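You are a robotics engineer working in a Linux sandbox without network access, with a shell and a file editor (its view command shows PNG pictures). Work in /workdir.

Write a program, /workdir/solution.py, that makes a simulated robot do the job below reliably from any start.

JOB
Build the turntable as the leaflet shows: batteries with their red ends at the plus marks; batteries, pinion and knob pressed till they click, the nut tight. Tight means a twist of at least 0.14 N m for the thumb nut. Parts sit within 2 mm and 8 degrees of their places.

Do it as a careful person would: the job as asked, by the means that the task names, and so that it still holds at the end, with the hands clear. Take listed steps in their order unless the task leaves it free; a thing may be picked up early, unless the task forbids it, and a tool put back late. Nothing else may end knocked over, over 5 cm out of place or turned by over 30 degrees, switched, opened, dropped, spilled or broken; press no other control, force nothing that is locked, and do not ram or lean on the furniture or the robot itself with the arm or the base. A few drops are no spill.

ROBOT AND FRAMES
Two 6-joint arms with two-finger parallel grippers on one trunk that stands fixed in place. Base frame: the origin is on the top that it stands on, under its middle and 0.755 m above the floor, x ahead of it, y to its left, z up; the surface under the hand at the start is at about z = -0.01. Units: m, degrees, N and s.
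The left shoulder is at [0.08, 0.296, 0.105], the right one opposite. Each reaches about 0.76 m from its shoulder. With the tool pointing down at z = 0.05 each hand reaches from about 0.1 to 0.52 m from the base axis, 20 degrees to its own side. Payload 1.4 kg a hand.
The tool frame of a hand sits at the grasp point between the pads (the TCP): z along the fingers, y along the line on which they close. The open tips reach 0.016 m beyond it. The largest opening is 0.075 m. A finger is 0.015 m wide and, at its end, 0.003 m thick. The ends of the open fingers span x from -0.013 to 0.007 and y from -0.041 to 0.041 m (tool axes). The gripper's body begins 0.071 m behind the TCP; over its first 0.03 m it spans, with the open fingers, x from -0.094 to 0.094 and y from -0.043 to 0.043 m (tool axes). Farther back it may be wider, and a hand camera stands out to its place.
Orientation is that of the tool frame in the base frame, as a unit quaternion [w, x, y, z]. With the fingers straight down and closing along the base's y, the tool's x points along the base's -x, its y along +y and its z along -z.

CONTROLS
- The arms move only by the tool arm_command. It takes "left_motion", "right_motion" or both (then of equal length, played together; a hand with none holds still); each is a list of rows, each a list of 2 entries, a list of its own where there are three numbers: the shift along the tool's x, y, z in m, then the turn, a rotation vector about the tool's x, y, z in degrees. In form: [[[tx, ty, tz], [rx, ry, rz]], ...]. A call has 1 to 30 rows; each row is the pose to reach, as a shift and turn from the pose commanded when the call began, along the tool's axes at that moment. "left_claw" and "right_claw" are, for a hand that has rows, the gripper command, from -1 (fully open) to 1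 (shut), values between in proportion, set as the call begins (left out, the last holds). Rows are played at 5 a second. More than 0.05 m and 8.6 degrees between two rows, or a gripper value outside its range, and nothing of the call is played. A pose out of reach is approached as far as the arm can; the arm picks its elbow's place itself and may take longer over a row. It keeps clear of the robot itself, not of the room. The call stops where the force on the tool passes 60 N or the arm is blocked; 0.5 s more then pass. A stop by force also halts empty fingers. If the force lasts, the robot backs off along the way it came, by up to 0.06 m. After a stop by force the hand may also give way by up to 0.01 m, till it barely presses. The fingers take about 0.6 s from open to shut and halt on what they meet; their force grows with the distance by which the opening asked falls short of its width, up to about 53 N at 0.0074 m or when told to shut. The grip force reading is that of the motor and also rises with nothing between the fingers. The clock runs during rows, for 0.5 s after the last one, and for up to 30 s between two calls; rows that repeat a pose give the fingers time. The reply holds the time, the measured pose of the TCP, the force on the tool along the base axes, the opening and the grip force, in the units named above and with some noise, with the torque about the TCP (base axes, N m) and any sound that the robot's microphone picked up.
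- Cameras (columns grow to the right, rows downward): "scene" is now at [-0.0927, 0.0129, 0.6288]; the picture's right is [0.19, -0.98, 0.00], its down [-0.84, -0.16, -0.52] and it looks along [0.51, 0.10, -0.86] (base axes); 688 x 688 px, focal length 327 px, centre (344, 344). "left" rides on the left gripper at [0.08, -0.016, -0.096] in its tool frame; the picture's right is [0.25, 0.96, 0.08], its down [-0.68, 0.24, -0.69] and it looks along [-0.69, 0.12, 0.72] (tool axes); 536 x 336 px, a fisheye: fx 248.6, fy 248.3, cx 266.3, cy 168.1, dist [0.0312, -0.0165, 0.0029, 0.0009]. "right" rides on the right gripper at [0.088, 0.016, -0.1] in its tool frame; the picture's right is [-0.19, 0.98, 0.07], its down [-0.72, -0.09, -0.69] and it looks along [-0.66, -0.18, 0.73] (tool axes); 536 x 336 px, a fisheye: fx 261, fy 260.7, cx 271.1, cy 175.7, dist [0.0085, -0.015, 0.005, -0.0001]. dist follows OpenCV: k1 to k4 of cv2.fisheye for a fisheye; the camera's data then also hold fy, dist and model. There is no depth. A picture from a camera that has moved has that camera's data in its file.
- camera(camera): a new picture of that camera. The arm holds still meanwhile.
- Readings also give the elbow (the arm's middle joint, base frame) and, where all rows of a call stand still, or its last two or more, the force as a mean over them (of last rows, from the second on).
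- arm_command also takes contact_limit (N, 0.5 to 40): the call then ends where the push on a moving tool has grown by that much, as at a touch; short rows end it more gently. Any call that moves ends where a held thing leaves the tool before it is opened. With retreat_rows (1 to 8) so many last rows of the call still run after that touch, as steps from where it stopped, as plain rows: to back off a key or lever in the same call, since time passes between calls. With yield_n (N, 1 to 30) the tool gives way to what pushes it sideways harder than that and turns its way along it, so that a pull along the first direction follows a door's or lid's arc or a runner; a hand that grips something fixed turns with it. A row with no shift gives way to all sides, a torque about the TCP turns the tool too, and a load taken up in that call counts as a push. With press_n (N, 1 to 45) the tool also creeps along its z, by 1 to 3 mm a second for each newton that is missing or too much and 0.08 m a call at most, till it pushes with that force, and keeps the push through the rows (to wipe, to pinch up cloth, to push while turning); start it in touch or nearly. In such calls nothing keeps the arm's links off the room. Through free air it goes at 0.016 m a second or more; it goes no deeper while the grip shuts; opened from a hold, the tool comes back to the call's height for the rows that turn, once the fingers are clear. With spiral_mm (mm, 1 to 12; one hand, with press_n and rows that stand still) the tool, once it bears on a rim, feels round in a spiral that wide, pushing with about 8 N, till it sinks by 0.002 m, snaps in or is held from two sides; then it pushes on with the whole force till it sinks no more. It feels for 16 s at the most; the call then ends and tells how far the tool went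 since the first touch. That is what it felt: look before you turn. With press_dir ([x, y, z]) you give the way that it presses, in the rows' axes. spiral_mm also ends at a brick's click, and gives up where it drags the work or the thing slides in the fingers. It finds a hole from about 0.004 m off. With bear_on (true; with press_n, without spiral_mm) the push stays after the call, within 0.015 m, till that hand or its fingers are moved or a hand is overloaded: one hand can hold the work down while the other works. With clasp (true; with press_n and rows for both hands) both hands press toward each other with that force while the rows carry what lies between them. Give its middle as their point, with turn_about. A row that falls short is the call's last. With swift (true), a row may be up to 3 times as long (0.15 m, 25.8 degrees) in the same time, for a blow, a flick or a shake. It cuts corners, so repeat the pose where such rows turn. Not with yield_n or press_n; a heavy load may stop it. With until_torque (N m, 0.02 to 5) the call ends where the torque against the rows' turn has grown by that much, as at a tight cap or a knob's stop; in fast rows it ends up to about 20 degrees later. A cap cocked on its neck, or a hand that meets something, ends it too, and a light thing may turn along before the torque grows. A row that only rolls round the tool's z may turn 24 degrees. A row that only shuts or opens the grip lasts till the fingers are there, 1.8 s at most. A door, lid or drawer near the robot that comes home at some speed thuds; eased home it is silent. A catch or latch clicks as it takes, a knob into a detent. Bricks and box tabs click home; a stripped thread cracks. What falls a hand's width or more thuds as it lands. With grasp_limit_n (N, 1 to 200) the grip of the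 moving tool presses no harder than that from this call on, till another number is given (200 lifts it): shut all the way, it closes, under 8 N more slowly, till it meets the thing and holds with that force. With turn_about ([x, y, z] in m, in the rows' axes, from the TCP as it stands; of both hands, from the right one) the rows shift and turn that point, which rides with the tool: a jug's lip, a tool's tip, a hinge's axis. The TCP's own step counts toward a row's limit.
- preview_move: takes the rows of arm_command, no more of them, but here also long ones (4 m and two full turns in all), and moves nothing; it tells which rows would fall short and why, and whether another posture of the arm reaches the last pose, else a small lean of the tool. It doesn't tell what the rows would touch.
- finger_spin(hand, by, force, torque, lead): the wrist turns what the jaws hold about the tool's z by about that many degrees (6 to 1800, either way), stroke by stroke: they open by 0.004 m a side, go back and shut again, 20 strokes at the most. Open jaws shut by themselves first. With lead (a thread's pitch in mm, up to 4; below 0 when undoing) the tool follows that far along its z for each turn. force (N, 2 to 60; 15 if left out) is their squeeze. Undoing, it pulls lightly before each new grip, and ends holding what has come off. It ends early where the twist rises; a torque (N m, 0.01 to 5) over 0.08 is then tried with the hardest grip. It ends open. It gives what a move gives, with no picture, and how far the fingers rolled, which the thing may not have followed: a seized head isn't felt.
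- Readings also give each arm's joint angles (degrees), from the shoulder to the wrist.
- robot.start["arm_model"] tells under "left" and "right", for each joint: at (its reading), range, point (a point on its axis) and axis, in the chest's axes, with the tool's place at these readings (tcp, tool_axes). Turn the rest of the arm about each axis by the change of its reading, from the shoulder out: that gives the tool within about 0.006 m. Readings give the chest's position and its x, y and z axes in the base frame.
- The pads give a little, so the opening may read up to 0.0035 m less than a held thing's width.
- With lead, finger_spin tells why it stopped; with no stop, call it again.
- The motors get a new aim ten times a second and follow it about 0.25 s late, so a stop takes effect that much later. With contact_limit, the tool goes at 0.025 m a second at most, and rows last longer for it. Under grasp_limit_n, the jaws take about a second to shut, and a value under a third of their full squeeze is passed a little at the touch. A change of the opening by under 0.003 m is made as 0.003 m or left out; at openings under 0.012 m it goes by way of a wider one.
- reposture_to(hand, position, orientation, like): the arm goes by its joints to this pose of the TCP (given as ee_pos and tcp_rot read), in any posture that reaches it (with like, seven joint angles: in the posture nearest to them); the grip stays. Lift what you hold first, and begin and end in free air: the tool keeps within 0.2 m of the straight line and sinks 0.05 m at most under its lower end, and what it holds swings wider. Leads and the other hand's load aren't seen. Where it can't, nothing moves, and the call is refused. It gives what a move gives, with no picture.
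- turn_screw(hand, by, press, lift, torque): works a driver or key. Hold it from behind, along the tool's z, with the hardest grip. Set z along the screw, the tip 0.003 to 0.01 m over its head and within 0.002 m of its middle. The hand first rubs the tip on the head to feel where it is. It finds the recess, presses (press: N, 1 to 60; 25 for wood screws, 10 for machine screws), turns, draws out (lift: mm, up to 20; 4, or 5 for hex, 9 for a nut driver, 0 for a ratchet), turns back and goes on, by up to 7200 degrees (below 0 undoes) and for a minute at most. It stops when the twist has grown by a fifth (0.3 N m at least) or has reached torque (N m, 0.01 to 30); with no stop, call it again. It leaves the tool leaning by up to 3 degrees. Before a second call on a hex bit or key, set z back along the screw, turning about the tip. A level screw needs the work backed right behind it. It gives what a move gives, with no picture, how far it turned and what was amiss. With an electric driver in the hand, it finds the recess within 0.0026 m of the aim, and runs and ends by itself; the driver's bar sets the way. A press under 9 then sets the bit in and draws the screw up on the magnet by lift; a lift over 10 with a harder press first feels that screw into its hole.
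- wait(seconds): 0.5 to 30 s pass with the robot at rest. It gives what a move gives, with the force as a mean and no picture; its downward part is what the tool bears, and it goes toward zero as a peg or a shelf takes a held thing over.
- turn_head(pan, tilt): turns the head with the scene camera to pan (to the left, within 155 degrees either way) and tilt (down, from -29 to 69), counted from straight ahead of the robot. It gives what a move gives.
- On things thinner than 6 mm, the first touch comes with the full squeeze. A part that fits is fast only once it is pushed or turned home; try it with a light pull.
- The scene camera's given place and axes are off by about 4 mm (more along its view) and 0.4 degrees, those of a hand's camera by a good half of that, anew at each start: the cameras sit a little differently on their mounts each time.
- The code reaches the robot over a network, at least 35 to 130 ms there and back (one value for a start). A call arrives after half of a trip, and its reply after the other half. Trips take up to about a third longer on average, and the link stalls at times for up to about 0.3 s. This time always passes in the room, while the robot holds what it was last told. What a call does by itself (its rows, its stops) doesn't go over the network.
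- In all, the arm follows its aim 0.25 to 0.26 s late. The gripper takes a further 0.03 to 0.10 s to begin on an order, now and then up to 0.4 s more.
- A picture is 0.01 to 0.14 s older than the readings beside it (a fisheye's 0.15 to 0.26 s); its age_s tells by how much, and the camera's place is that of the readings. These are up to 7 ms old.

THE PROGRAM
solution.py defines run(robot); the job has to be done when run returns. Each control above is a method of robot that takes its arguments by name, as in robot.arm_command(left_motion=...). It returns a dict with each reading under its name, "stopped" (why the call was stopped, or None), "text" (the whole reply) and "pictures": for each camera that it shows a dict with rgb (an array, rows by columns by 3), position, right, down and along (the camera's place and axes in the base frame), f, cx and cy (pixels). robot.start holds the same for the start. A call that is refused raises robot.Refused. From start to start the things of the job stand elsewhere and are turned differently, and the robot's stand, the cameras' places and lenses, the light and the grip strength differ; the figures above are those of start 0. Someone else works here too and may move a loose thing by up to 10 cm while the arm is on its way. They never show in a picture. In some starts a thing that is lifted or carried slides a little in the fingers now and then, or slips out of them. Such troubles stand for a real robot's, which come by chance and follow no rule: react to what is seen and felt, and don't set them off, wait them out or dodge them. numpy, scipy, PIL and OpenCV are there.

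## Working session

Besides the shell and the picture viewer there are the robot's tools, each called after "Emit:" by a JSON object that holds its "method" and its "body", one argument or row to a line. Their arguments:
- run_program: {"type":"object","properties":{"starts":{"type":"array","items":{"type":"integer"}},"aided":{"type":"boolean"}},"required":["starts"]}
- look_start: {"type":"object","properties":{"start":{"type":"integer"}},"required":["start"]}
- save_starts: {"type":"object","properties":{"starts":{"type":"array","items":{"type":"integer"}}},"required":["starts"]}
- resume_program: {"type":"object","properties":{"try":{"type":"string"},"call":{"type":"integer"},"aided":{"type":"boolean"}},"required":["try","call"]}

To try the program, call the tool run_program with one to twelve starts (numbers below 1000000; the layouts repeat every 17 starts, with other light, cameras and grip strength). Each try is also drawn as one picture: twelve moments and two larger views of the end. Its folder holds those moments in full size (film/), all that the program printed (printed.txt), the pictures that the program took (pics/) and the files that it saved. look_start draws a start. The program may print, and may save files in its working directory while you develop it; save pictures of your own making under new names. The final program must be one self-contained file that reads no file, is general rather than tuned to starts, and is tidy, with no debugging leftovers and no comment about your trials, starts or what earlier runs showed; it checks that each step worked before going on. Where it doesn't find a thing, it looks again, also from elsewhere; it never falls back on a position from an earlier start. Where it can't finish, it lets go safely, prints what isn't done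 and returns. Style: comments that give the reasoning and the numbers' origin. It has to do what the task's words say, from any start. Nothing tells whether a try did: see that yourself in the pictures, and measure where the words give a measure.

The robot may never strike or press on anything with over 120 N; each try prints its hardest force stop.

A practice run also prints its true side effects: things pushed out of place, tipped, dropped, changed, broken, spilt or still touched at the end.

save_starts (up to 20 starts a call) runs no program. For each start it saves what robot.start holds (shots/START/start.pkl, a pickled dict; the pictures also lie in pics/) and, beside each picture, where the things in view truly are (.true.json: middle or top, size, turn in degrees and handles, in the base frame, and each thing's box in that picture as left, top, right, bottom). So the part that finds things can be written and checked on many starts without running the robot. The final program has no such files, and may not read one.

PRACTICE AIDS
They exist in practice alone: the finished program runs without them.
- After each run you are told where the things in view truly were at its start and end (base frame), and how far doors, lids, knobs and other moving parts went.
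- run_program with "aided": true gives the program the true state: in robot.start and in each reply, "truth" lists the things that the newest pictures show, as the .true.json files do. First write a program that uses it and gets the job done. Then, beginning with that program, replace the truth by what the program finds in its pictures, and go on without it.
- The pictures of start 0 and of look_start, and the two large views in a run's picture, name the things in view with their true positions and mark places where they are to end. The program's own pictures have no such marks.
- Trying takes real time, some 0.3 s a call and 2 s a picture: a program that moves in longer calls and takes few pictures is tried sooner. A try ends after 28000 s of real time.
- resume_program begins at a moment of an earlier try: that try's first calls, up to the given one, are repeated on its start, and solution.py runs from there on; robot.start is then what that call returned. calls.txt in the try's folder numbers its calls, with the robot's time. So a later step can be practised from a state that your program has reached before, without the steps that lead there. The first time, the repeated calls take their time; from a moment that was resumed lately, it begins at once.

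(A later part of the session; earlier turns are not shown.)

View /workdir/runs/002_start13/pics/000_scene.png

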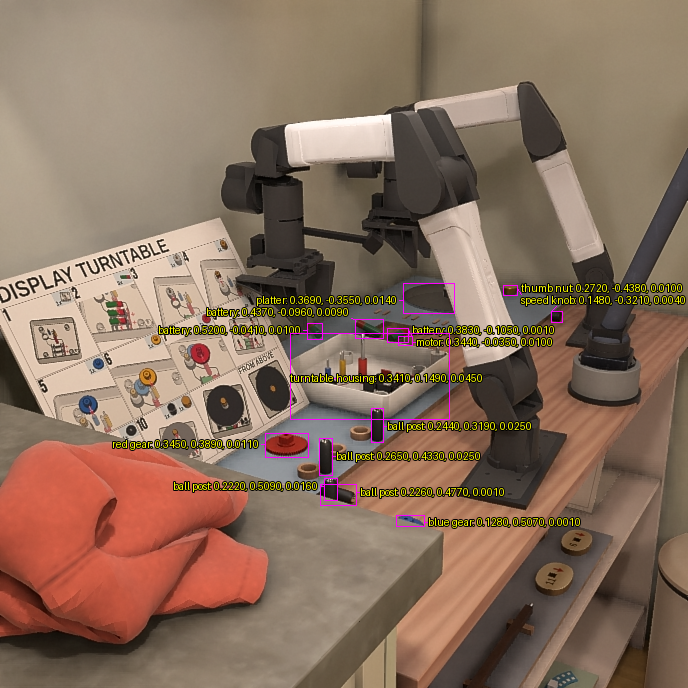

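```bash
cd /workdir; python3 -c "
import cv2,numpy as np
ss=[0,1,3,4,5,6,7,9,11,12,13,14]
for c in ('left','right'):
  i=[cv2.imread(f'shots/{s}/pics/000_{c}.png') for s in ss]
  print([a.shape for a in i])
  i=[cv2.resize(a,(536,336)) for a in i]
  cv2.imwrite(f'/tmp/{c}.png',np.vstack([np.hstack(i[k:k+3]) for k in range(0,12,3)]))
import pickle
from scipy.spatial.transform import Rotation as R
np.set_printoptions(precision=4,suppress=True,linewidth=200)
for c in ('left','right'):
 for s in ss:
  d=pickle.load(open(f'shots/{s}/start.pkl','rb'));p=d['pictures'][c]
  Rt=R.from_quat(d[c+'_tcp_rot'],scalar_first=True).as_matrix()
  print(c,s,Rt.T@(p['position']-d[c+'_ee_pos']),Rt.T@p['right'],Rt.T@p['along'],p['f'],p['fy'],p['cx'],p['cy'],p['dist'])
"
```

```text
[(336, 536, 3), (336, 536, 3), (336, 536, 3), (336, 536, 3), (336, 536, 3), (336, 536, 3), (336, 536, 3), (336, 536, 3), (336, 536, 3), (336, 536, 3), (336, 536, 3), (336, 536, 3)]
[(336, 536, 3), (336, 536, 3), (336, 536, 3), (336, 536, 3), (336, 536, 3), (336, 536, 3), (336, 536, 3), (336, 536, 3), (336, 536, 3), (336, 536, 3), (336, 536, 3), (336, 536, 3)]
left 0 [ 0.0807 -0.0164 -0.0964] [0.2512 0.9646 0.0808] [-0.685   0.1183  0.7189] 248.6 248.3 266.3 168.1 [ 0.0312 -0.0165  0.0029  0.0009]
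left 1 [ 0.0807 -0.0122 -0.099 ] [0.1992 0.9763 0.0833] [-0.6702  0.0737  0.7385] 262.1 261.9 274.0 172.3 [ 0.0418 -0.0251  0.0075  0.0001]
left 3 [ 0.0756 -0.0167 -0.0971] [ 0.1139  0.9928 -0.0361] [-0.6861  0.1049  0.7199] 254.2 253.9 257.6 169.9 [ 0.0439 -0.0176  0.009  -0.0002]
left 4 [ 0.0832 -0.0153 -0.0989] [ 0.1352  0.9903 -0.0325] [-0.6438  0.1127  0.7568] 253.1 252.8 270.9 166.2 [ 0.0077 -0.015   0.008   0.001 ]
left 5 [ 0.0789 -0.0108 -0.0993] [0.1116 0.9938 0.0045] [-0.6745  0.0723  0.7347] 251.4 251.2 275.3 159.2 [ 0.0205 -0.0175  0.0099  0.0011]
left 6 [ 0.0855 -0.0179 -0.1003] [ 0.2263  0.9734 -0.0363] [-0.6567  0.1799  0.7326] 257.4 257.2 278.5 169.3 [ 0.039  -0.0154  0.0073  0.0003]
left 7 [ 0.0847 -0.0209 -0.0984] [ 0.1834  0.9818 -0.0492] [-0.6773  0.1625  0.7176] 257.9 257.7 266.8 175.4 [ 0.0249 -0.0199  0.0075  0.001 ]
left 9 [ 0.085  -0.0156 -0.0983] [0.1451 0.989  0.0262] [-0.6413  0.0739  0.7637] 278.4 278.1 269.7 161.1 [ 0.0215 -0.0179  0.0075  0.001 ]
left 11 [ 0.0833 -0.0116 -0.0985] [0.1785 0.9828 0.0479] [-0.6742  0.0868  0.7334] 252.2 251.9 269.7 170.4 [ 0.0219 -0.0177  0.0077  0.0002]
left 12 [ 0.0785 -0.018  -0.0986] [ 0.1823  0.9809 -0.0685] [-0.5882  0.1645  0.7918] 251.7 251.5 267.9 168.0 [ 0.0281 -0.0254  0.0069  0.0014]
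left 13 [ 0.0855 -0.0134 -0.0979] [0.1416 0.9899 0.0005] [-0.703   0.1001  0.7042] 245.4 245.2 263.8 172.5 [ 0.0265 -0.0125  0.0075 -0.    ]
left 14 [ 0.0874 -0.0187 -0.1001] [0.2392 0.9682 0.0722] [-0.6718  0.1115  0.7324] 269.8 269.5 265.2 163.6 [ 0.0279 -0.0202  0.012   0.0016]
right 0 [ 0.0895  0.0158 -0.1007] [-0.1926  0.9788  0.0694] [-0.6632 -0.182   0.726 ] 261.0 260.7 271.1 175.7 [ 0.0085 -0.015   0.005  -0.0001]
right 1 [ 0.0866  0.0218 -0.101 ] [-0.2156  0.9764  0.012 ] [-0.6615 -0.1551  0.7338] 259.0 258.7 273.6 174.8 [ 0.0366 -0.0257  0.0079  0.0007]
right 3 [ 0.0834  0.0144 -0.0967] [-0.1542  0.9881 -0.0042] [-0.637  -0.0962  0.7648] 277.2 276.9 275.0 173.9 [ 0.0004 -0.0273  0.009   0.0004]
right 4 [ 0.0834  0.0209 -0.0981] [-0.2504  0.9681 -0.0069] [-0.652  -0.1635  0.7403] 256.6 256.4 264.2 169.4 [ 0.015  -0.0319  0.0053  0.0006]
right 5 [ 0.0787  0.0142 -0.0984] [-0.2292  0.9725 -0.0406] [-0.5821 -0.1035  0.8065] 273.0 272.8 276.1 176.3 [ 0.0251 -0.0269  0.0078  0.0001]
right 6 [ 0.0792  0.0129 -0.0983] [-0.274   0.9609 -0.0421] [-0.6941 -0.1672  0.7002] 247.0 246.7 276.1 164.1 [ 0.065  -0.0139  0.0074  0.0005]
right 7 [ 0.0772  0.0146 -0.097 ] [-0.1679  0.985   0.0415] [-0.5898 -0.1341  0.7963] 273.9 273.7 262.5 166.2 [ 0.0304 -0.014   0.0067 -0.0001]
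right 9 [ 0.0887  0.0197 -0.1007] [-0.2387  0.9682 -0.0755] [-0.6433 -0.0994  0.7592] 263.7 263.5 257.1 170.4 [ 0.0499 -0.0327  0.0091  0.0001]
right 11 [ 0.0851  0.0175 -0.0998] [-0.2554  0.9664 -0.0293] [-0.6616 -0.1525  0.7342] 257.8 257.6 260.2 177.1 [-0.0117 -0.0212  0.0119  0.0013]
right 12 [ 0.084   0.0155 -0.0997] [-0.3058  0.952  -0.0108] [-0.6441 -0.1985  0.7387] 261.3 261.1 269.8 167.1 [ 0.0749 -0.0216  0.0077  0.0008]
right 13 [ 0.0828  0.0166 -0.0964] [-0.216   0.9729 -0.082 ] [-0.6015 -0.0665  0.7961] 256.8 256.6 265.4 169.3 [ 0.0245 -0.0217  0.0094  0.0004]
right 14 [ 0.075   0.0214 -0.0958] [-0.2006  0.9785 -0.048 ] [-0.6914 -0.1068  0.7145] 269.3 269.1 267.7 173.9 [ 0.0318 -0.0194  0.0003  0.0007]
```

View /tmp/left.png

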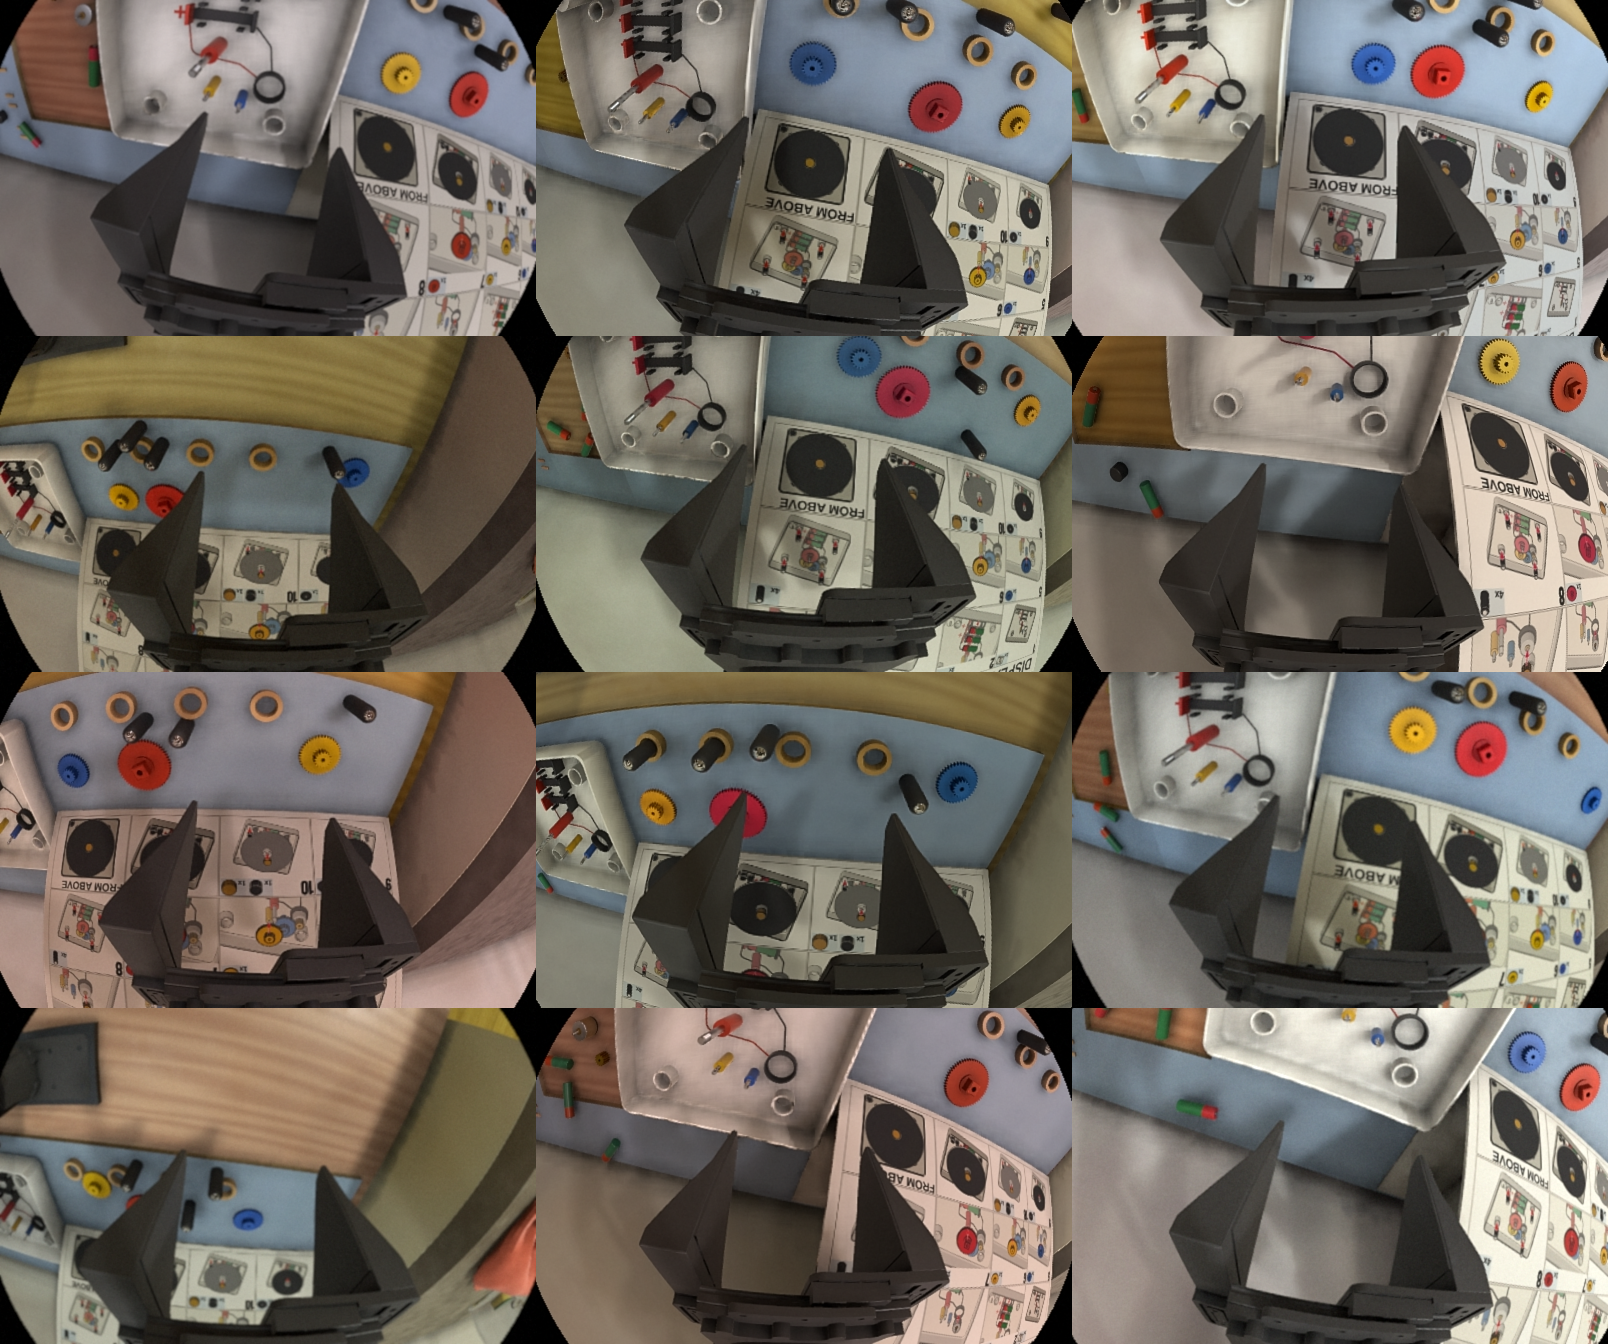

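View /tmp/right.png

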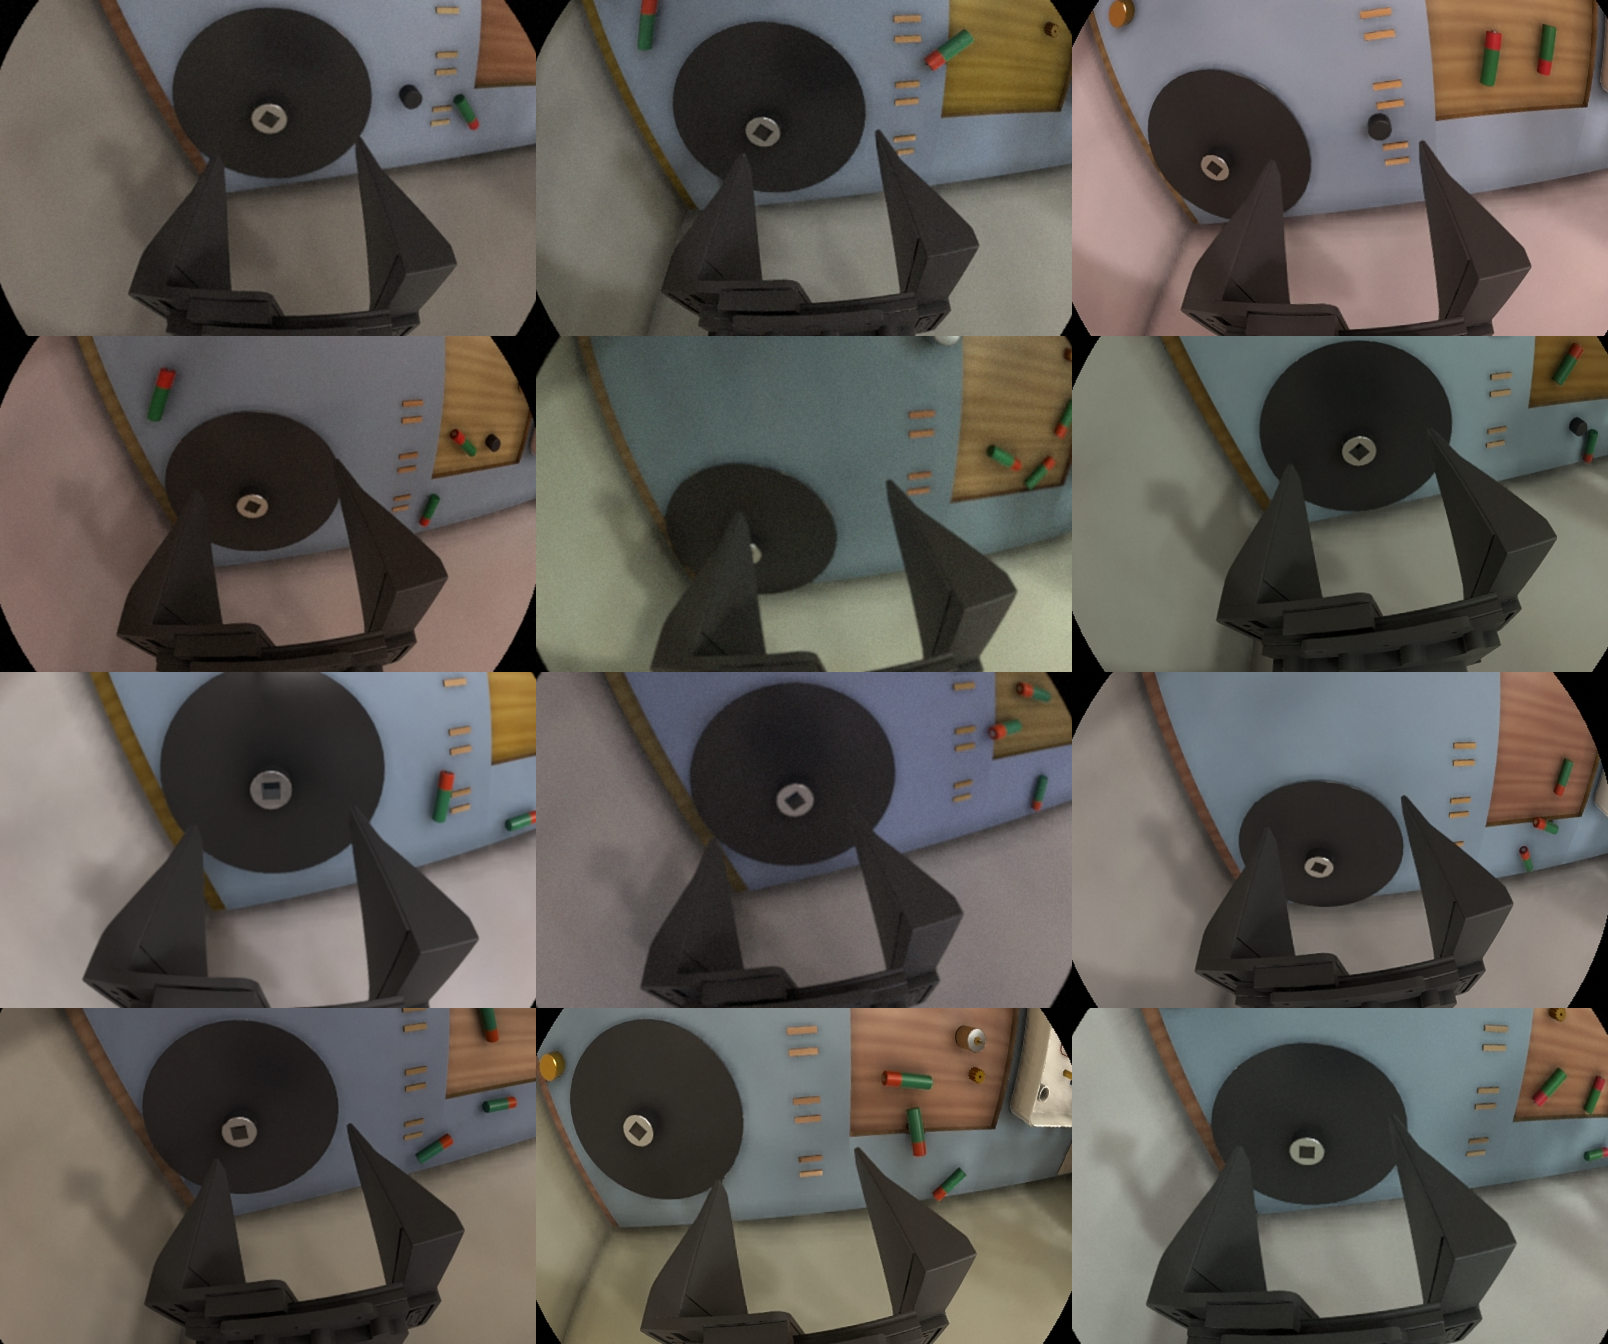

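```bash
cd /workdir; cat > solution.py <<'EOF'
import numpy as np, pickle, os, time, sys
from scipy.spatial.transform import Rotation as Rot
np.set_printoptions(precision=4,suppress=True,linewidth=200)
DOWN=np.diag([-1.,1,-1])
def rz(d): return Rot.from_euler('z',d,degrees=True).as_matrix()
def ry(d): return Rot.from_euler('y',d,degrees=True).as_matrix()
class Arm:
    def __init__(s,robot,side):
        s.r=robot;s.side=side;s.take(robot.start);s.cp=s.p.copy();s.cR=s.R.copy()
    def take(s,d):
        s.d=d;s.p=np.array(d[s.side+'_ee_pos']);s.R=Rot.from_quat(d[s.side+'_tcp_rot'],scalar_first=True).as_matrix()
    def go(s,p,R,**kw):
        dp=s.cR.T@(np.array(p)-s.cp);rv=Rot.from_matrix(s.cR.T@R).as_rotvec(degrees=True)
        n=int(max(1,np.ceil(np.linalg.norm(dp)/0.03),np.ceil(np.linalg.norm(rv)/8)))
        rows=[[(dp*(i+1)/n).tolist(),(rv*(i+1)/n).tolist()] for i in range(n)]
        rows+=rows[-1:]*2
        d=s.r.arm_command(**{s.side+'_motion':rows},**kw);s.take(d);s.cp=np.array(p,float);s.cR=R
        print('go',s.cp,s.p-s.cp,Rot.from_matrix(s.R@R.T).as_rotvec(degrees=True),d['stopped'],d['t'],list(d['pictures']),d[s.side+'_wrist_force'],d[s.side+'_joint angles'])
        return d
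def run(robot):
    print(os.getcwd(),os.listdir('.'),[a for a in dir(robot) if not a.startswith('_')])
    T=robot.start['truth']
    for t in T: print(t)
    h=[t for t in T if t['name']=='turntable housing'][0];c=np.array(h['centre'])
    L=Arm(robot,'left');shots=[]
    def shot():
        t=time.time();d=robot.camera(camera='left');shots.append(d);print('cam',time.time()-t,d['t'] if 't' in d else None)
    t=time.time()
    d=L.go([c[0],c[1],0.16],DOWN);print(time.time()-t,d['text'],d.keys());shot();print(shots[0]['text'],shots[0].keys())
    for tilt,x,z in ((30,0,0.16),(40,0.0,0.12),(20,-0.05,0.12),(0,-0.05,0.12)):
        L.go([c[0]+x,c[1],z],ry(tilt)@DOWN);shot()
    for yaw in (45,90,-45,-90):
        L.go([c[0],c[1],0.12],rz(yaw)@DOWN);shot()
    L.go([c[0]-0.05,c[1],0.12],DOWN)
    for y in (0,-0.05,0.04):
        L.go([c[0]-0.05,c[1]+y,0.075],DOWN);shot()
    for t in shots[-1].get('truth',[]): print(t)
    pickle.dump(shots,open('shots.pkl','wb'))
EOF
```

```text
(no output)
```

Emit:
{"method": "run_program", "body": {
  "starts": [1],
  "aided": true
}}

```text
start 1: the program ran to its end; ended at 27 s after 25 calls; force stops 0; side effects: spin case is still touched; picture: runs/003_start1/film.png
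truly, at the start (base frame, m): motor middle [0.222, -0.169, 0.017], turned -23.0 degrees; blue gear middle [0.302, 0.289, 0.008], turned 42.0 degrees; yellow gear middle [0.295, 0.52, 0.008], turned 59.0 degrees; red gear middle [0.312, 0.416, 0.01], turned 83.0 degrees; ball post middle [0.241, 0.299, 0.024], turned -21.0 degrees; ball post middle [0.234, 0.343, 0.024], turned 42.0 degrees; ball post middle [0.211, 0.423, 0.024], turned -79.0 degrees; ball post middle [0.16, 0.507, 0.015], turned 77.0 degrees; platter middle [0.431, -0.347, 0.012], turned 42.0 degrees; pinion middle [0.35, -0.031, -0.002], turned 134.0 degrees; battery middle [0.303, -0.424, 0.008], turned 150.0 degrees; battery middle [0.207, -0.356, 0.008], turned -78.0 degrees; battery middle [0.377, -0.17, 0.008], turned -55.0 degrees; thumb nut middle [0.284, -0.314, 0.009], turned 37.0 degrees; speed knob middle [0.247, -0.445, 0.009], turned -131.0 degrees; turntable housing middle [0.33, 0.136, 0.044], turned -90.0 degrees
truly, at the end (base frame, m): motor middle [0.222, -0.169, 0.017], turned -23.0 degrees; blue gear middle [0.302, 0.289, 0.008], turned 42.0 degrees; yellow gear middle [0.295, 0.52, 0.008], turned 59.0 degrees; red gear middle [0.312, 0.416, 0.01], turned 83.0 degrees; ball post middle [0.241, 0.299, 0.024], turned -21.0 degrees; ball post middle [0.234, 0.343, 0.024], turned 42.0 degrees; ball post middle [0.211, 0.423, 0.024], turned -79.0 degrees; ball post middle [0.16, 0.507, 0.015], turned 77.0 degrees; platter middle [0.431, -0.347, 0.012], turned 42.0 degrees; pinion middle [0.35, -0.031, -0.002], turned 134.0 degrees; battery middle [0.303, -0.424, 0.009], turned 150.0 degrees; battery middle [0.207, -0.356, 0.008], turned -78.0 degrees; battery middle [0.377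, -0.17, 0.008], turned -55.0 degrees; thumb nut middle [0.284, -0.314, 0.009], turned 37.0 degrees; speed knob middle [0.247, -0.445, 0.009], turned -131.0 degrees; turntable housing middle [0.33, 0.136, 0.044], turned -90.0 degrees
1.2] [46.4, -2.2, 0.0, 120.2, 37.0, 117.4, 40.4]
cam 0.7981770038604736 None
go [0.28  0.176 0.075] [ 0.0408 -0.0039  0.0084] [ -0.8158 -36.3619   0.    ] None 26.4 [] [0.8, -2.0, 0.4] [32.4, -15.8, 0.0, 131.7, 31.8, 107.9, 27.3]
cam 0.6758038997650146 None
{'name': 'motor', 'centre': [0.222, -0.169, 0.017], 'size': [0.024, 0.024, 0.032], 'yaw': -23.0, 'tilt': 0, 'foot_top_z': [0.001, 0.033]}
{'name': 'blue gear', 'centre': [0.302, 0.289, 0.008], 'size': [0.039, 0.039, 0.014], 'yaw': 42.0, 'tilt': 0, 'foot_top_z': [0.001, 0.015]}
{'name': 'yellow gear', 'centre': [0.295, 0.52, 0.008], 'size': [0.041, 0.041, 0.014], 'yaw': 59.0, 'tilt': 0, 'foot_top_z': [0.001, 0.015]}
{'name': 'red gear', 'centre': [0.312, 0.416, 0.01], 'size': [0.055, 0.055, 0.018], 'yaw': 83.0, 'tilt': 0, 'foot_top_z': [0.001, 0.019]}
{'name': 'ball post', 'centre': [0.241, 0.299, 0.024], 'size': [0.016, 0.016, 0.046], 'yaw': -21.0, 'tilt': 0, 'foot_top_z': [0.001, 0.047]}
{'name': 'ball post', 'centre': [0.234, 0.343, 0.024], 'size': [0.016, 0.016, 0.046], 'yaw': 42.0, 'tilt': 0, 'foot_top_z': [0.001, 0.047]}
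{'name': 'ball post', 'centre': [0.211, 0.423, 0.024], 'size': [0.016, 0.016, 0.046], 'yaw': -79.0, 'tilt': 0, 'foot_top_z': [0.001, 0.047]}
{'name': 'ball post', 'centre': [0.16, 0.507, 0.015], 'size': [0.016, 0.016, 0.046], 'yaw': 77.0, 'tilt': 0, 'foot_top_z': [-0.008, 0.038]}
{'name': 'platter', 'centre': [0.431, -0.347, 0.012], 'size': [0.196, 0.196, 0.022], 'yaw': 42.0, 'tilt': 0, 'foot_top_z': [0.001, 0.023]}
{'name': 'pinion', 'centre': [0.35, -0.031, -0.002], 'size': [0.013, 0.013, 0.012], 'yaw': 134.0, 'tilt': 0, 'foot_top_z': [-0.008, 0.004]}
{'name': 'battery', 'centre': [0.303, -0.424, 0.009], 'size': [0.05, 0.014, 0.014], 'yaw': 150.0, 'tilt': 0, 'foot_top_z': [0.001, 0.016]}
{'name': 'battery', 'centre': [0.207, -0.356, 0.008], 'size': [0.05, 0.014, 0.014], 'yaw': -78.0, 'tilt': 1, 'foot_top_z': [0.001, 0.016]}
{'name': 'battery', 'centre': [0.377, -0.17, 0.008], 'size': [0.05, 0.014, 0.014], 'yaw': -55.0, 'tilt': 1, 'foot_top_z': [0.001, 0.016]}
{'name': 'thumb nut', 'centre': [0.284, -0.314, 0.009], 'size': [0.028, 0.028, 0.015], 'yaw': 37.0, 'tilt': 0, 'foot_top_z': [0.001, 0.016]}
{'name': 'speed knob', 'centre': [0.247, -0.445, 0.009], 'size': [0.02, 0.02, 0.016], 'yaw': -131.0, 'tilt': 0, 'foot_top_z': [0.001, 0.017]}
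{'name': 'turntable housing', 'centre': [0.33, 0.136, 0.044], 'size': [0.21, 0.2, 0.086], 'yaw': -90.0, 'tilt': 0, 'foot_top_z': [0.001, 0.087]}
```

```bash
cd /workdir; ls -R runs/003_start1 | head -70; cut -c1-400 runs/003_start1/printed.txt | head -90; cat runs/003_start1/calls.txt | cut -c1-200
```

```text
runs/003_start1:
calls.txt
film
film.png
pics
printed.txt
shots.pkl
solution.py

runs/003_start1/film:
00_0s.png
01_0s.png
02_6s.png
03_6s.png
04_12s.png
05_12s.png
06_18s.png
07_18s.png
08_25s.png
09_25s.png
10_27s.png
11_27s.png

runs/003_start1/pics:
000_left.json
000_left.png
000_right.json
000_right.png
000_scene.json
000_scene.png
002_left.json
002_left.png
004_left.json
004_left.png
006_left.json
006_left.png
009_left.json
009_left.png
011_left.json
011_left.png
013_left.json
013_left.png
016_left.json
016_left.png
018_left.json
018_left.png
021_left.json
021_left.png
024_left.json
024_left.png
027_left.json
027_left.png
029_left.json
029_left.png
/workdir/runs/003_start1 ['.link', 'solution.py', 'printed.txt', 'pics'] ['Refused', 'start']
{'name': 'motor', 'centre': [0.222, -0.169, 0.017], 'size': [0.024, 0.024, 0.032], 'yaw': -23.0, 'tilt': 0, 'foot_top_z': [0.001, 0.033]}
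{'name': 'blue gear', 'centre': [0.302, 0.289, 0.008], 'size': [0.039, 0.039, 0.014], 'yaw': 42.0, 'tilt': 0, 'foot_top_z': [0.001, 0.015]}
{'name': 'yellow gear', 'centre': [0.295, 0.52, 0.008], 'size': [0.041, 0.041, 0.014], 'yaw': 59.0, 'tilt': 0, 'foot_top_z': [0.001, 0.015]}
{'name': 'red gear', 'centre': [0.312, 0.416, 0.01], 'size': [0.055, 0.055, 0.018], 'yaw': 83.0, 'tilt': 0, 'foot_top_z': [0.001, 0.019]}
{'name': 'ball post', 'centre': [0.241, 0.299, 0.024], 'size': [0.016, 0.016, 0.046], 'yaw': -21.0, 'tilt': 0, 'foot_top_z': [0.001, 0.047]}
{'name': 'ball post', 'centre': [0.234, 0.343, 0.024], 'size': [0.016, 0.016, 0.046], 'yaw': 42.0, 'tilt': 0, 'foot_top_z': [0.001, 0.047]}
{'name': 'ball post', 'centre': [0.211, 0.423, 0.024], 'size': [0.016, 0.016, 0.046], 'yaw': -79.0, 'tilt': 0, 'foot_top_z': [0.001, 0.047]}
{'name': 'ball post', 'centre': [0.16, 0.507, 0.015], 'size': [0.016, 0.016, 0.046], 'yaw': 77.0, 'tilt': 0, 'foot_top_z': [-0.008, 0.038]}
{'name': 'platter', 'centre': [0.431, -0.347, 0.012], 'size': [0.196, 0.196, 0.022], 'yaw': 42.0, 'tilt': 0, 'foot_top_z': [0.001, 0.023]}
{'name': 'pinion', 'centre': [0.35, -0.031, -0.002], 'size': [0.013, 0.013, 0.012], 'yaw': 134.0, 'tilt': 0, 'foot_top_z': [-0.008, 0.004]}
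{'name': 'battery', 'centre': [0.303, -0.424, 0.008], 'size': [0.05, 0.014, 0.014], 'yaw': 150.0, 'tilt': 0, 'foot_top_z': [0.001, 0.015]}
{'name': 'battery', 'centre': [0.207, -0.356, 0.008], 'size': [0.05, 0.014, 0.014], 'yaw': -78.0, 'tilt': 0, 'foot_top_z': [0.001, 0.015]}
{'name': 'battery', 'centre': [0.377, -0.17, 0.008], 'size': [0.05, 0.014, 0.014], 'yaw': -55.0, 'tilt': 0, 'foot_top_z': [0.001, 0.015]}
{'name': 'thumb nut', 'centre': [0.284, -0.314, 0.009], 'size': [0.028, 0.028, 0.015], 'yaw': 37.0, 'tilt': 0, 'foot_top_z': [0.001, 0.016]}
{'name': 'speed knob', 'centre': [0.247, -0.445, 0.009], 'size': [0.02, 0.02, 0.016], 'yaw': -131.0, 'tilt': 0, 'foot_top_z': [0.001, 0.017]}
{'name': 'turntable housing', 'centre': [0.33, 0.136, 0.044], 'size': [0.21, 0.2, 0.086], 'yaw': -90.0, 'tilt': 0, 'foot_top_z': [0.001, 0.087]}
go [0.33  0.136 0.16 ] [-0.0006 -0.0005  0.0005] [-0.4584  0.1146 -0.3438] None 2.2 [] [-1.7, 1.4, -1.1] [27.5, 18.9, 0.0, 74.3, 86.6, 89.5, 27.3]
1.4383647441864014 t: 2.2
left_ee_pos: [0.3294, 0.1355, 0.1605]
left_tcp_rot: [-0.001, 0.003, 1.0, -0.004]
left_wrist_force: [-1.7, 1.4, -1.1]
left_mean force: [-2.8, 1.24, -1.65]
left_moment: [-0.04, -0.02, -0.02]
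left_gripper_width: 0.075
left_gripper_force: 0.0
left_joint angles: [27.5, 18.9, 0.0, 74.3, 86.6, 89.5, 27.3]
left_elbow: [0.154, 0.2509, 0.3549]
right_ee_pos: [0.3967, -0.2967, 0.1215]
right_tcp_rot: [-0.014, 0.001, 1.0, 0.002]
right_wrist_force: [0.2, 0.2, 0.3]
right_mean force: [-0.04, 0.09, 0.07]
right_moment: [-0.04, -0.01, 0.0]
right_gripper_width: 0.075
right_gripper_force: 0.0
right_joint angles: [0.4, 26.0, 0.0, 73.7, 81.9, 89.8, 0.5]
right_elbow: [0.196, -0.299, 0.342]
left joints allow a turn about the tool's z of: [150.0, -90.0]
chest position: [-0.0001, -0.0, 0.1051]
chest axes: [[1.0, 0.0, 0.0], [0.0, 1.0, 0.0], [0.0, 0.0, 1.0]] dict_keys(['stopped', 'text', 't', 'left_ee_pos', 'left_tcp_rot', 'left_wrist_force', 'left_mean force', 'left_moment', 'left_gripper_width', 'left_gripper_force', 'left_joint angles', 'left_elbow', 'right_ee_pos', 'right_tcp_rot', 'right_wrist_force', 'right_mean force', 'right_moment', 'right_gripper_width', 'right_gripper_force', '
cam 0.7194101810455322 None
taken dict_keys(['stopped', 'text', 'taken', 'truth', 'pictures'])
go [0.33  0.136 0.16 ] [-0.0003 -0.0007 -0.0004] [ -0.2018 -29.0832  -0.3057] None 3.0 [] [-1.7, 1.2, -0.9] [27.5, 19.8, 0.0, 73.5, 87.5, 89.5, 27.2]
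cam 0.533008337020874 None
go [0.33  0.136 0.12 ] [ 0.0025 -0.0003  0.0289] [ -0.1493 -36.6778  -0.0696] None 3.9 [] [-1.8, 0.6, -1.3] [26.7, 22.1, 0.0, 73.3, 87.6, 88.4, 26.6]
cam 0.531313419342041 None
go [0.28  0.136 0.12 ] [ 0.0138 -0.0001 -0.0013] [ -0.0945 -35.9846   0.135 ] None 5.5 [] [1.7, -0.4, 0.7] [35.3, -1.5, 0.0, 106.6, 61.6, 99.0, 34.3]
cam 0.7605307102203369 None
go [0.28  0.136 0.12 ] [ 0.0139  0.0002 -0.0014] [ -0.1165 -36.218    0.    ] None 7.2 [] [0.8, -0.6, 0.8] [43.7, -15.4, 0.0, 122.6, 44.8, 114.0, 37.5]
cam 0.5861051082611084 None
go [0.33  0.136 0.12 ] [0.0026 0.0003 0.0261] [  0.2916 -36.3429  -0.4409] None 9.4 [] [-0.3, 1.1, -0.5] [33.8, -15.7, 0.0, 118.8, 45.4, 109.3, 72.8]
cam 0.6640825271606445 None
go [0.33  0.136 0.12 ] [0.0055 0.0018 0.0287] [ -0.0824 -36.3317  -0.4943] None 11.6 [] [-0.4, 0.3, 0.4] [33.5, -21.8, 0.0, 126.5, 43.7, 108.9, 117.6]
cam 0.795048713684082 None
go [0.33  0.136 0.12 ] [0.0036 0.0009 0.0289] [ -0.4437 -36.3882   0.333 ] None 16.1 [] [-0.5, 0.9, -0.5] [44.0, -6.3, 0.0, 110.3, 47.9, 114.2, -6.7]
cam 0.5443589687347412 None
go [0.33  0.136 0.12 ] [ 0.0038 -0.0006  0.0288] [ -0.4119 -36.3314   0.6591] None 18.3 [] [-0.2, -0.1, 0.1] [49.8, -6.8, 0.0, 114.5, 46.7, 116.7, -45.7]
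cam 0.6507596969604492 None
go [0.28  0.136 0.12 ] [ 0.0136  0.     -0.0014] [  0.     -36.2536  -0.1166] None 21.8 [] [-2.4, 0.9, -1.1] [43.9, -15.4, 0.0, 122.6, 44.7, 114.2, 37.6]
go [0.28  0.136 0.075] [ 0.0411 -0.0004  0.0104] [ -0.2331 -36.9422   0.3496] None 23.2 [] [0.1, -0.1, 0.5] [39.8, -10.3, 0.0, 126.9, 33.4, 112.4, 34.0]
cam 0.5930383205413818 None
go [0.28  0.086 0.075] [0.04   0.0148 0.0049] [  2.6801 -36.356    0.1165] None 24.6 [] [0.1, 4.2, -1.2] [46.4, -2.2, 0.0, 120.2, 37.0, 117.4, 40.4]
cam 0.7981770038604736 None
go [0.28  0.176 0.075] [ 0.0408 -0.0039  0.0084] [ -0.8158 -36.3619   0.    ] None 26.4 [] [0.8, -2.0, 0.4] [32.4, -15.8, 0.0, 131.7, 31.8, 107.9, 27.3]
cam 0.6758038997650146 None
{'name': 'motor', 'centre': [0.222, -0.169, 0.017], 'size': [0.024, 0.024, 0.032], 'yaw': -23.0, 'tilt': 0, 'foot_top_z': [0.001, 0.033]}
{'name': 'blue gear', 'centre': [0.302, 0.289, 0.008], 'size': [0.039, 0.039, 0.014], 'yaw': 42.0, 'tilt': 0, 'foot_top_z': [0.001, 0.015]}
{'name': 'yellow gear', 'centre': [0.295, 0.52, 0.008], 'size': [0.041, 0.041, 0.014], 'yaw': 59.0, 'tilt': 0, 'foot_top_z': [0.001, 0.015]}
{'name': 'red gear', 'centre': [0.312, 0.416, 0.01], 'size': [0.055, 0.055, 0.018], 'yaw': 83.0, 'tilt': 0, 'foot_top_z': [0.001, 0.019]}
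{'name': 'ball post', 'centre': [0.241, 0.299, 0.024], 'size': [0.016, 0.016, 0.046], 'yaw': -21.0, 'tilt': 0, 'foot_top_z': [0.001, 0.047]}
{'name': 'ball post', 'centre': [0.234, 0.343, 0.024], 'size': [0.016, 0.016, 0.046], 'yaw': 42.0, 'tilt': 0, 'foot_top_z': [0.001, 0.047]}
{'name': 'ball post', 'centre': [0.211, 0.423, 0.024], 'size': [0.016, 0.016, 0.046], 'yaw': -79.0, 'tilt': 0, 'foot_top_z': [0.001, 0.047]}
{'name': 'ball post', 'centre': [0.16, 0.507, 0.015], 'size': [0.016, 0.016, 0.046], 'yaw': 77.0, 'tilt': 0, 'foot_top_z': [-0.008, 0.038]}
{'name': 'platter', 'centre': [0.431, -0.347, 0.012], 'size': [0.196, 0.196, 0.022], 'yaw': 42.0, 'tilt': 0, 'foot_top_z': [0.001, 0.023]}
{'name': 'pinion', 'centre': [0.35, -0.031, -0.002], 'size': [0.013, 0.013, 0.012], 'yaw': 134.0, 'tilt': 0, 'foot_top_z': [-0.008, 0.004]}
{'name': 'battery', 'centre': [0.303, -0.424, 0.009], 'size': [0.05, 0.014, 0.014], 'yaw': 150.0, 'tilt': 0, 'foot_top_z': [0.001, 0.016]}
{'name': 'battery', 'centre': [0.207, -0.356, 0.008], 'size': [0.05, 0.014, 0.014], 'yaw': -78.0, 'tilt': 1, 'foot_top_z': [0.001, 0.016]}
{'name': 'battery', 'centre': [0.377, -0.17, 0.008], 'size': [0.05, 0.014, 0.014], 'yaw': -55.0, 'tilt': 1, 'foot_top_z': [0.001, 0.016]}
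{'name': 'thumb nut', 'centre': [0.284, -0.314, 0.009], 'size': [0.028, 0.028, 0.015], 'yaw': 37.0, 'tilt': 0, 'foot_top_z': [0.001, 0.016]}
{'name': 'speed knob', 'centre': [0.247, -0.445, 0.009], 'size': [0.02, 0.02, 0.016], 'yaw': -131.0, 'tilt': 0, 'foot_top_z': [0.001, 0.017]}
{'name': 'turntable housing', 'centre': [0.33, 0.136, 0.044], 'size': [0.21, 0.2, 0.086], 'yaw': -90.0, 'tilt': 0, 'foot_top_z': [0.001, 0.087]}
1 2.2 s arm_command
2 2.2 s camera
3 3.0 s arm_command
4 3.1 s camera
5 3.9 s arm_command
6 3.9 s camera
7 5.5 s arm_command
8 5.6 s camera
9 7.2 s arm_command
10 7.2 s camera
11 9.4 s arm_command
12 9.5 s camera
13 11.6 s arm_command
14 11.7 s camera
15 16.1 s arm_command
16 16.1 s camera
17 18.3 s arm_command
18 18.4 s camera
19 21.8 s arm_command
20 23.2 s arm_command
21 23.2 s camera
22 24.6 s arm_command
23 24.7 s camera
24 26.4 s arm_command
25 26.5 s camera
```

View /workdir/runs/003_start1/film.png

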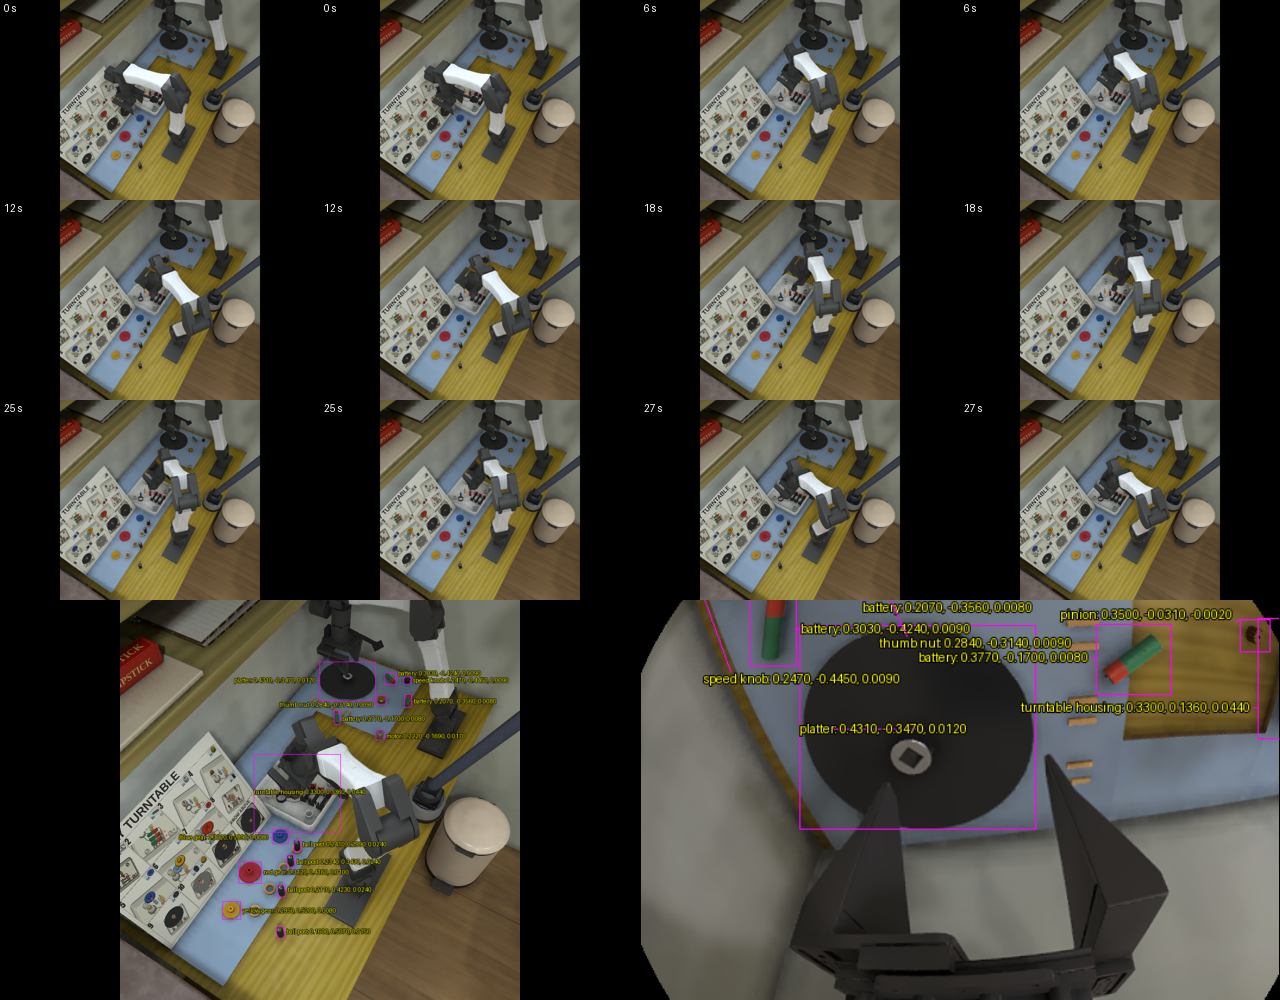

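```bash
cd /workdir; mkdir -p dev; cat > dev/mont.py <<'EOF'
import sys,cv2,numpy as np,os
# usage: mont.py out cols scale files...
out,cols,sc=sys.argv[1],int(sys.argv[2]),float(sys.argv[3]);fs=sys.argv[4:]
ims=[]
for f in fs:
    i=cv2.imread(f);i=cv2.resize(i,None,fx=sc,fy=sc,interpolation=cv2.INTER_CUBIC if sc>1 else cv2.INTER_AREA)
    cv2.putText(i,os.path.basename(f)[:-4],(3,14),0,0.5,(0,255,255),1);ims.append(i)
h=max(i.shape[0] for i in ims);w=max(i.shape[1] for i in ims)
ims=[cv2.copyMakeBorder(i,0,h-i.shape[0],0,w-i.shape[1],0) for i in ims]
while len(ims)%cols: ims.append(np.zeros_like(ims[0]))
cv2.imwrite(out,np.vstack([np.hstack(ims[k:k+cols]) for k in range(0,len(ims),cols)]))
EOF
python3 dev/mont.py /tmp/a.png 3 1 runs/003_start1/pics/0[0-9][1-9]_left.png;python3 dev/mont.py /tmp/b.png 1 3 runs/003_start1/pics/002_left.png
```

```text
(no output)
```

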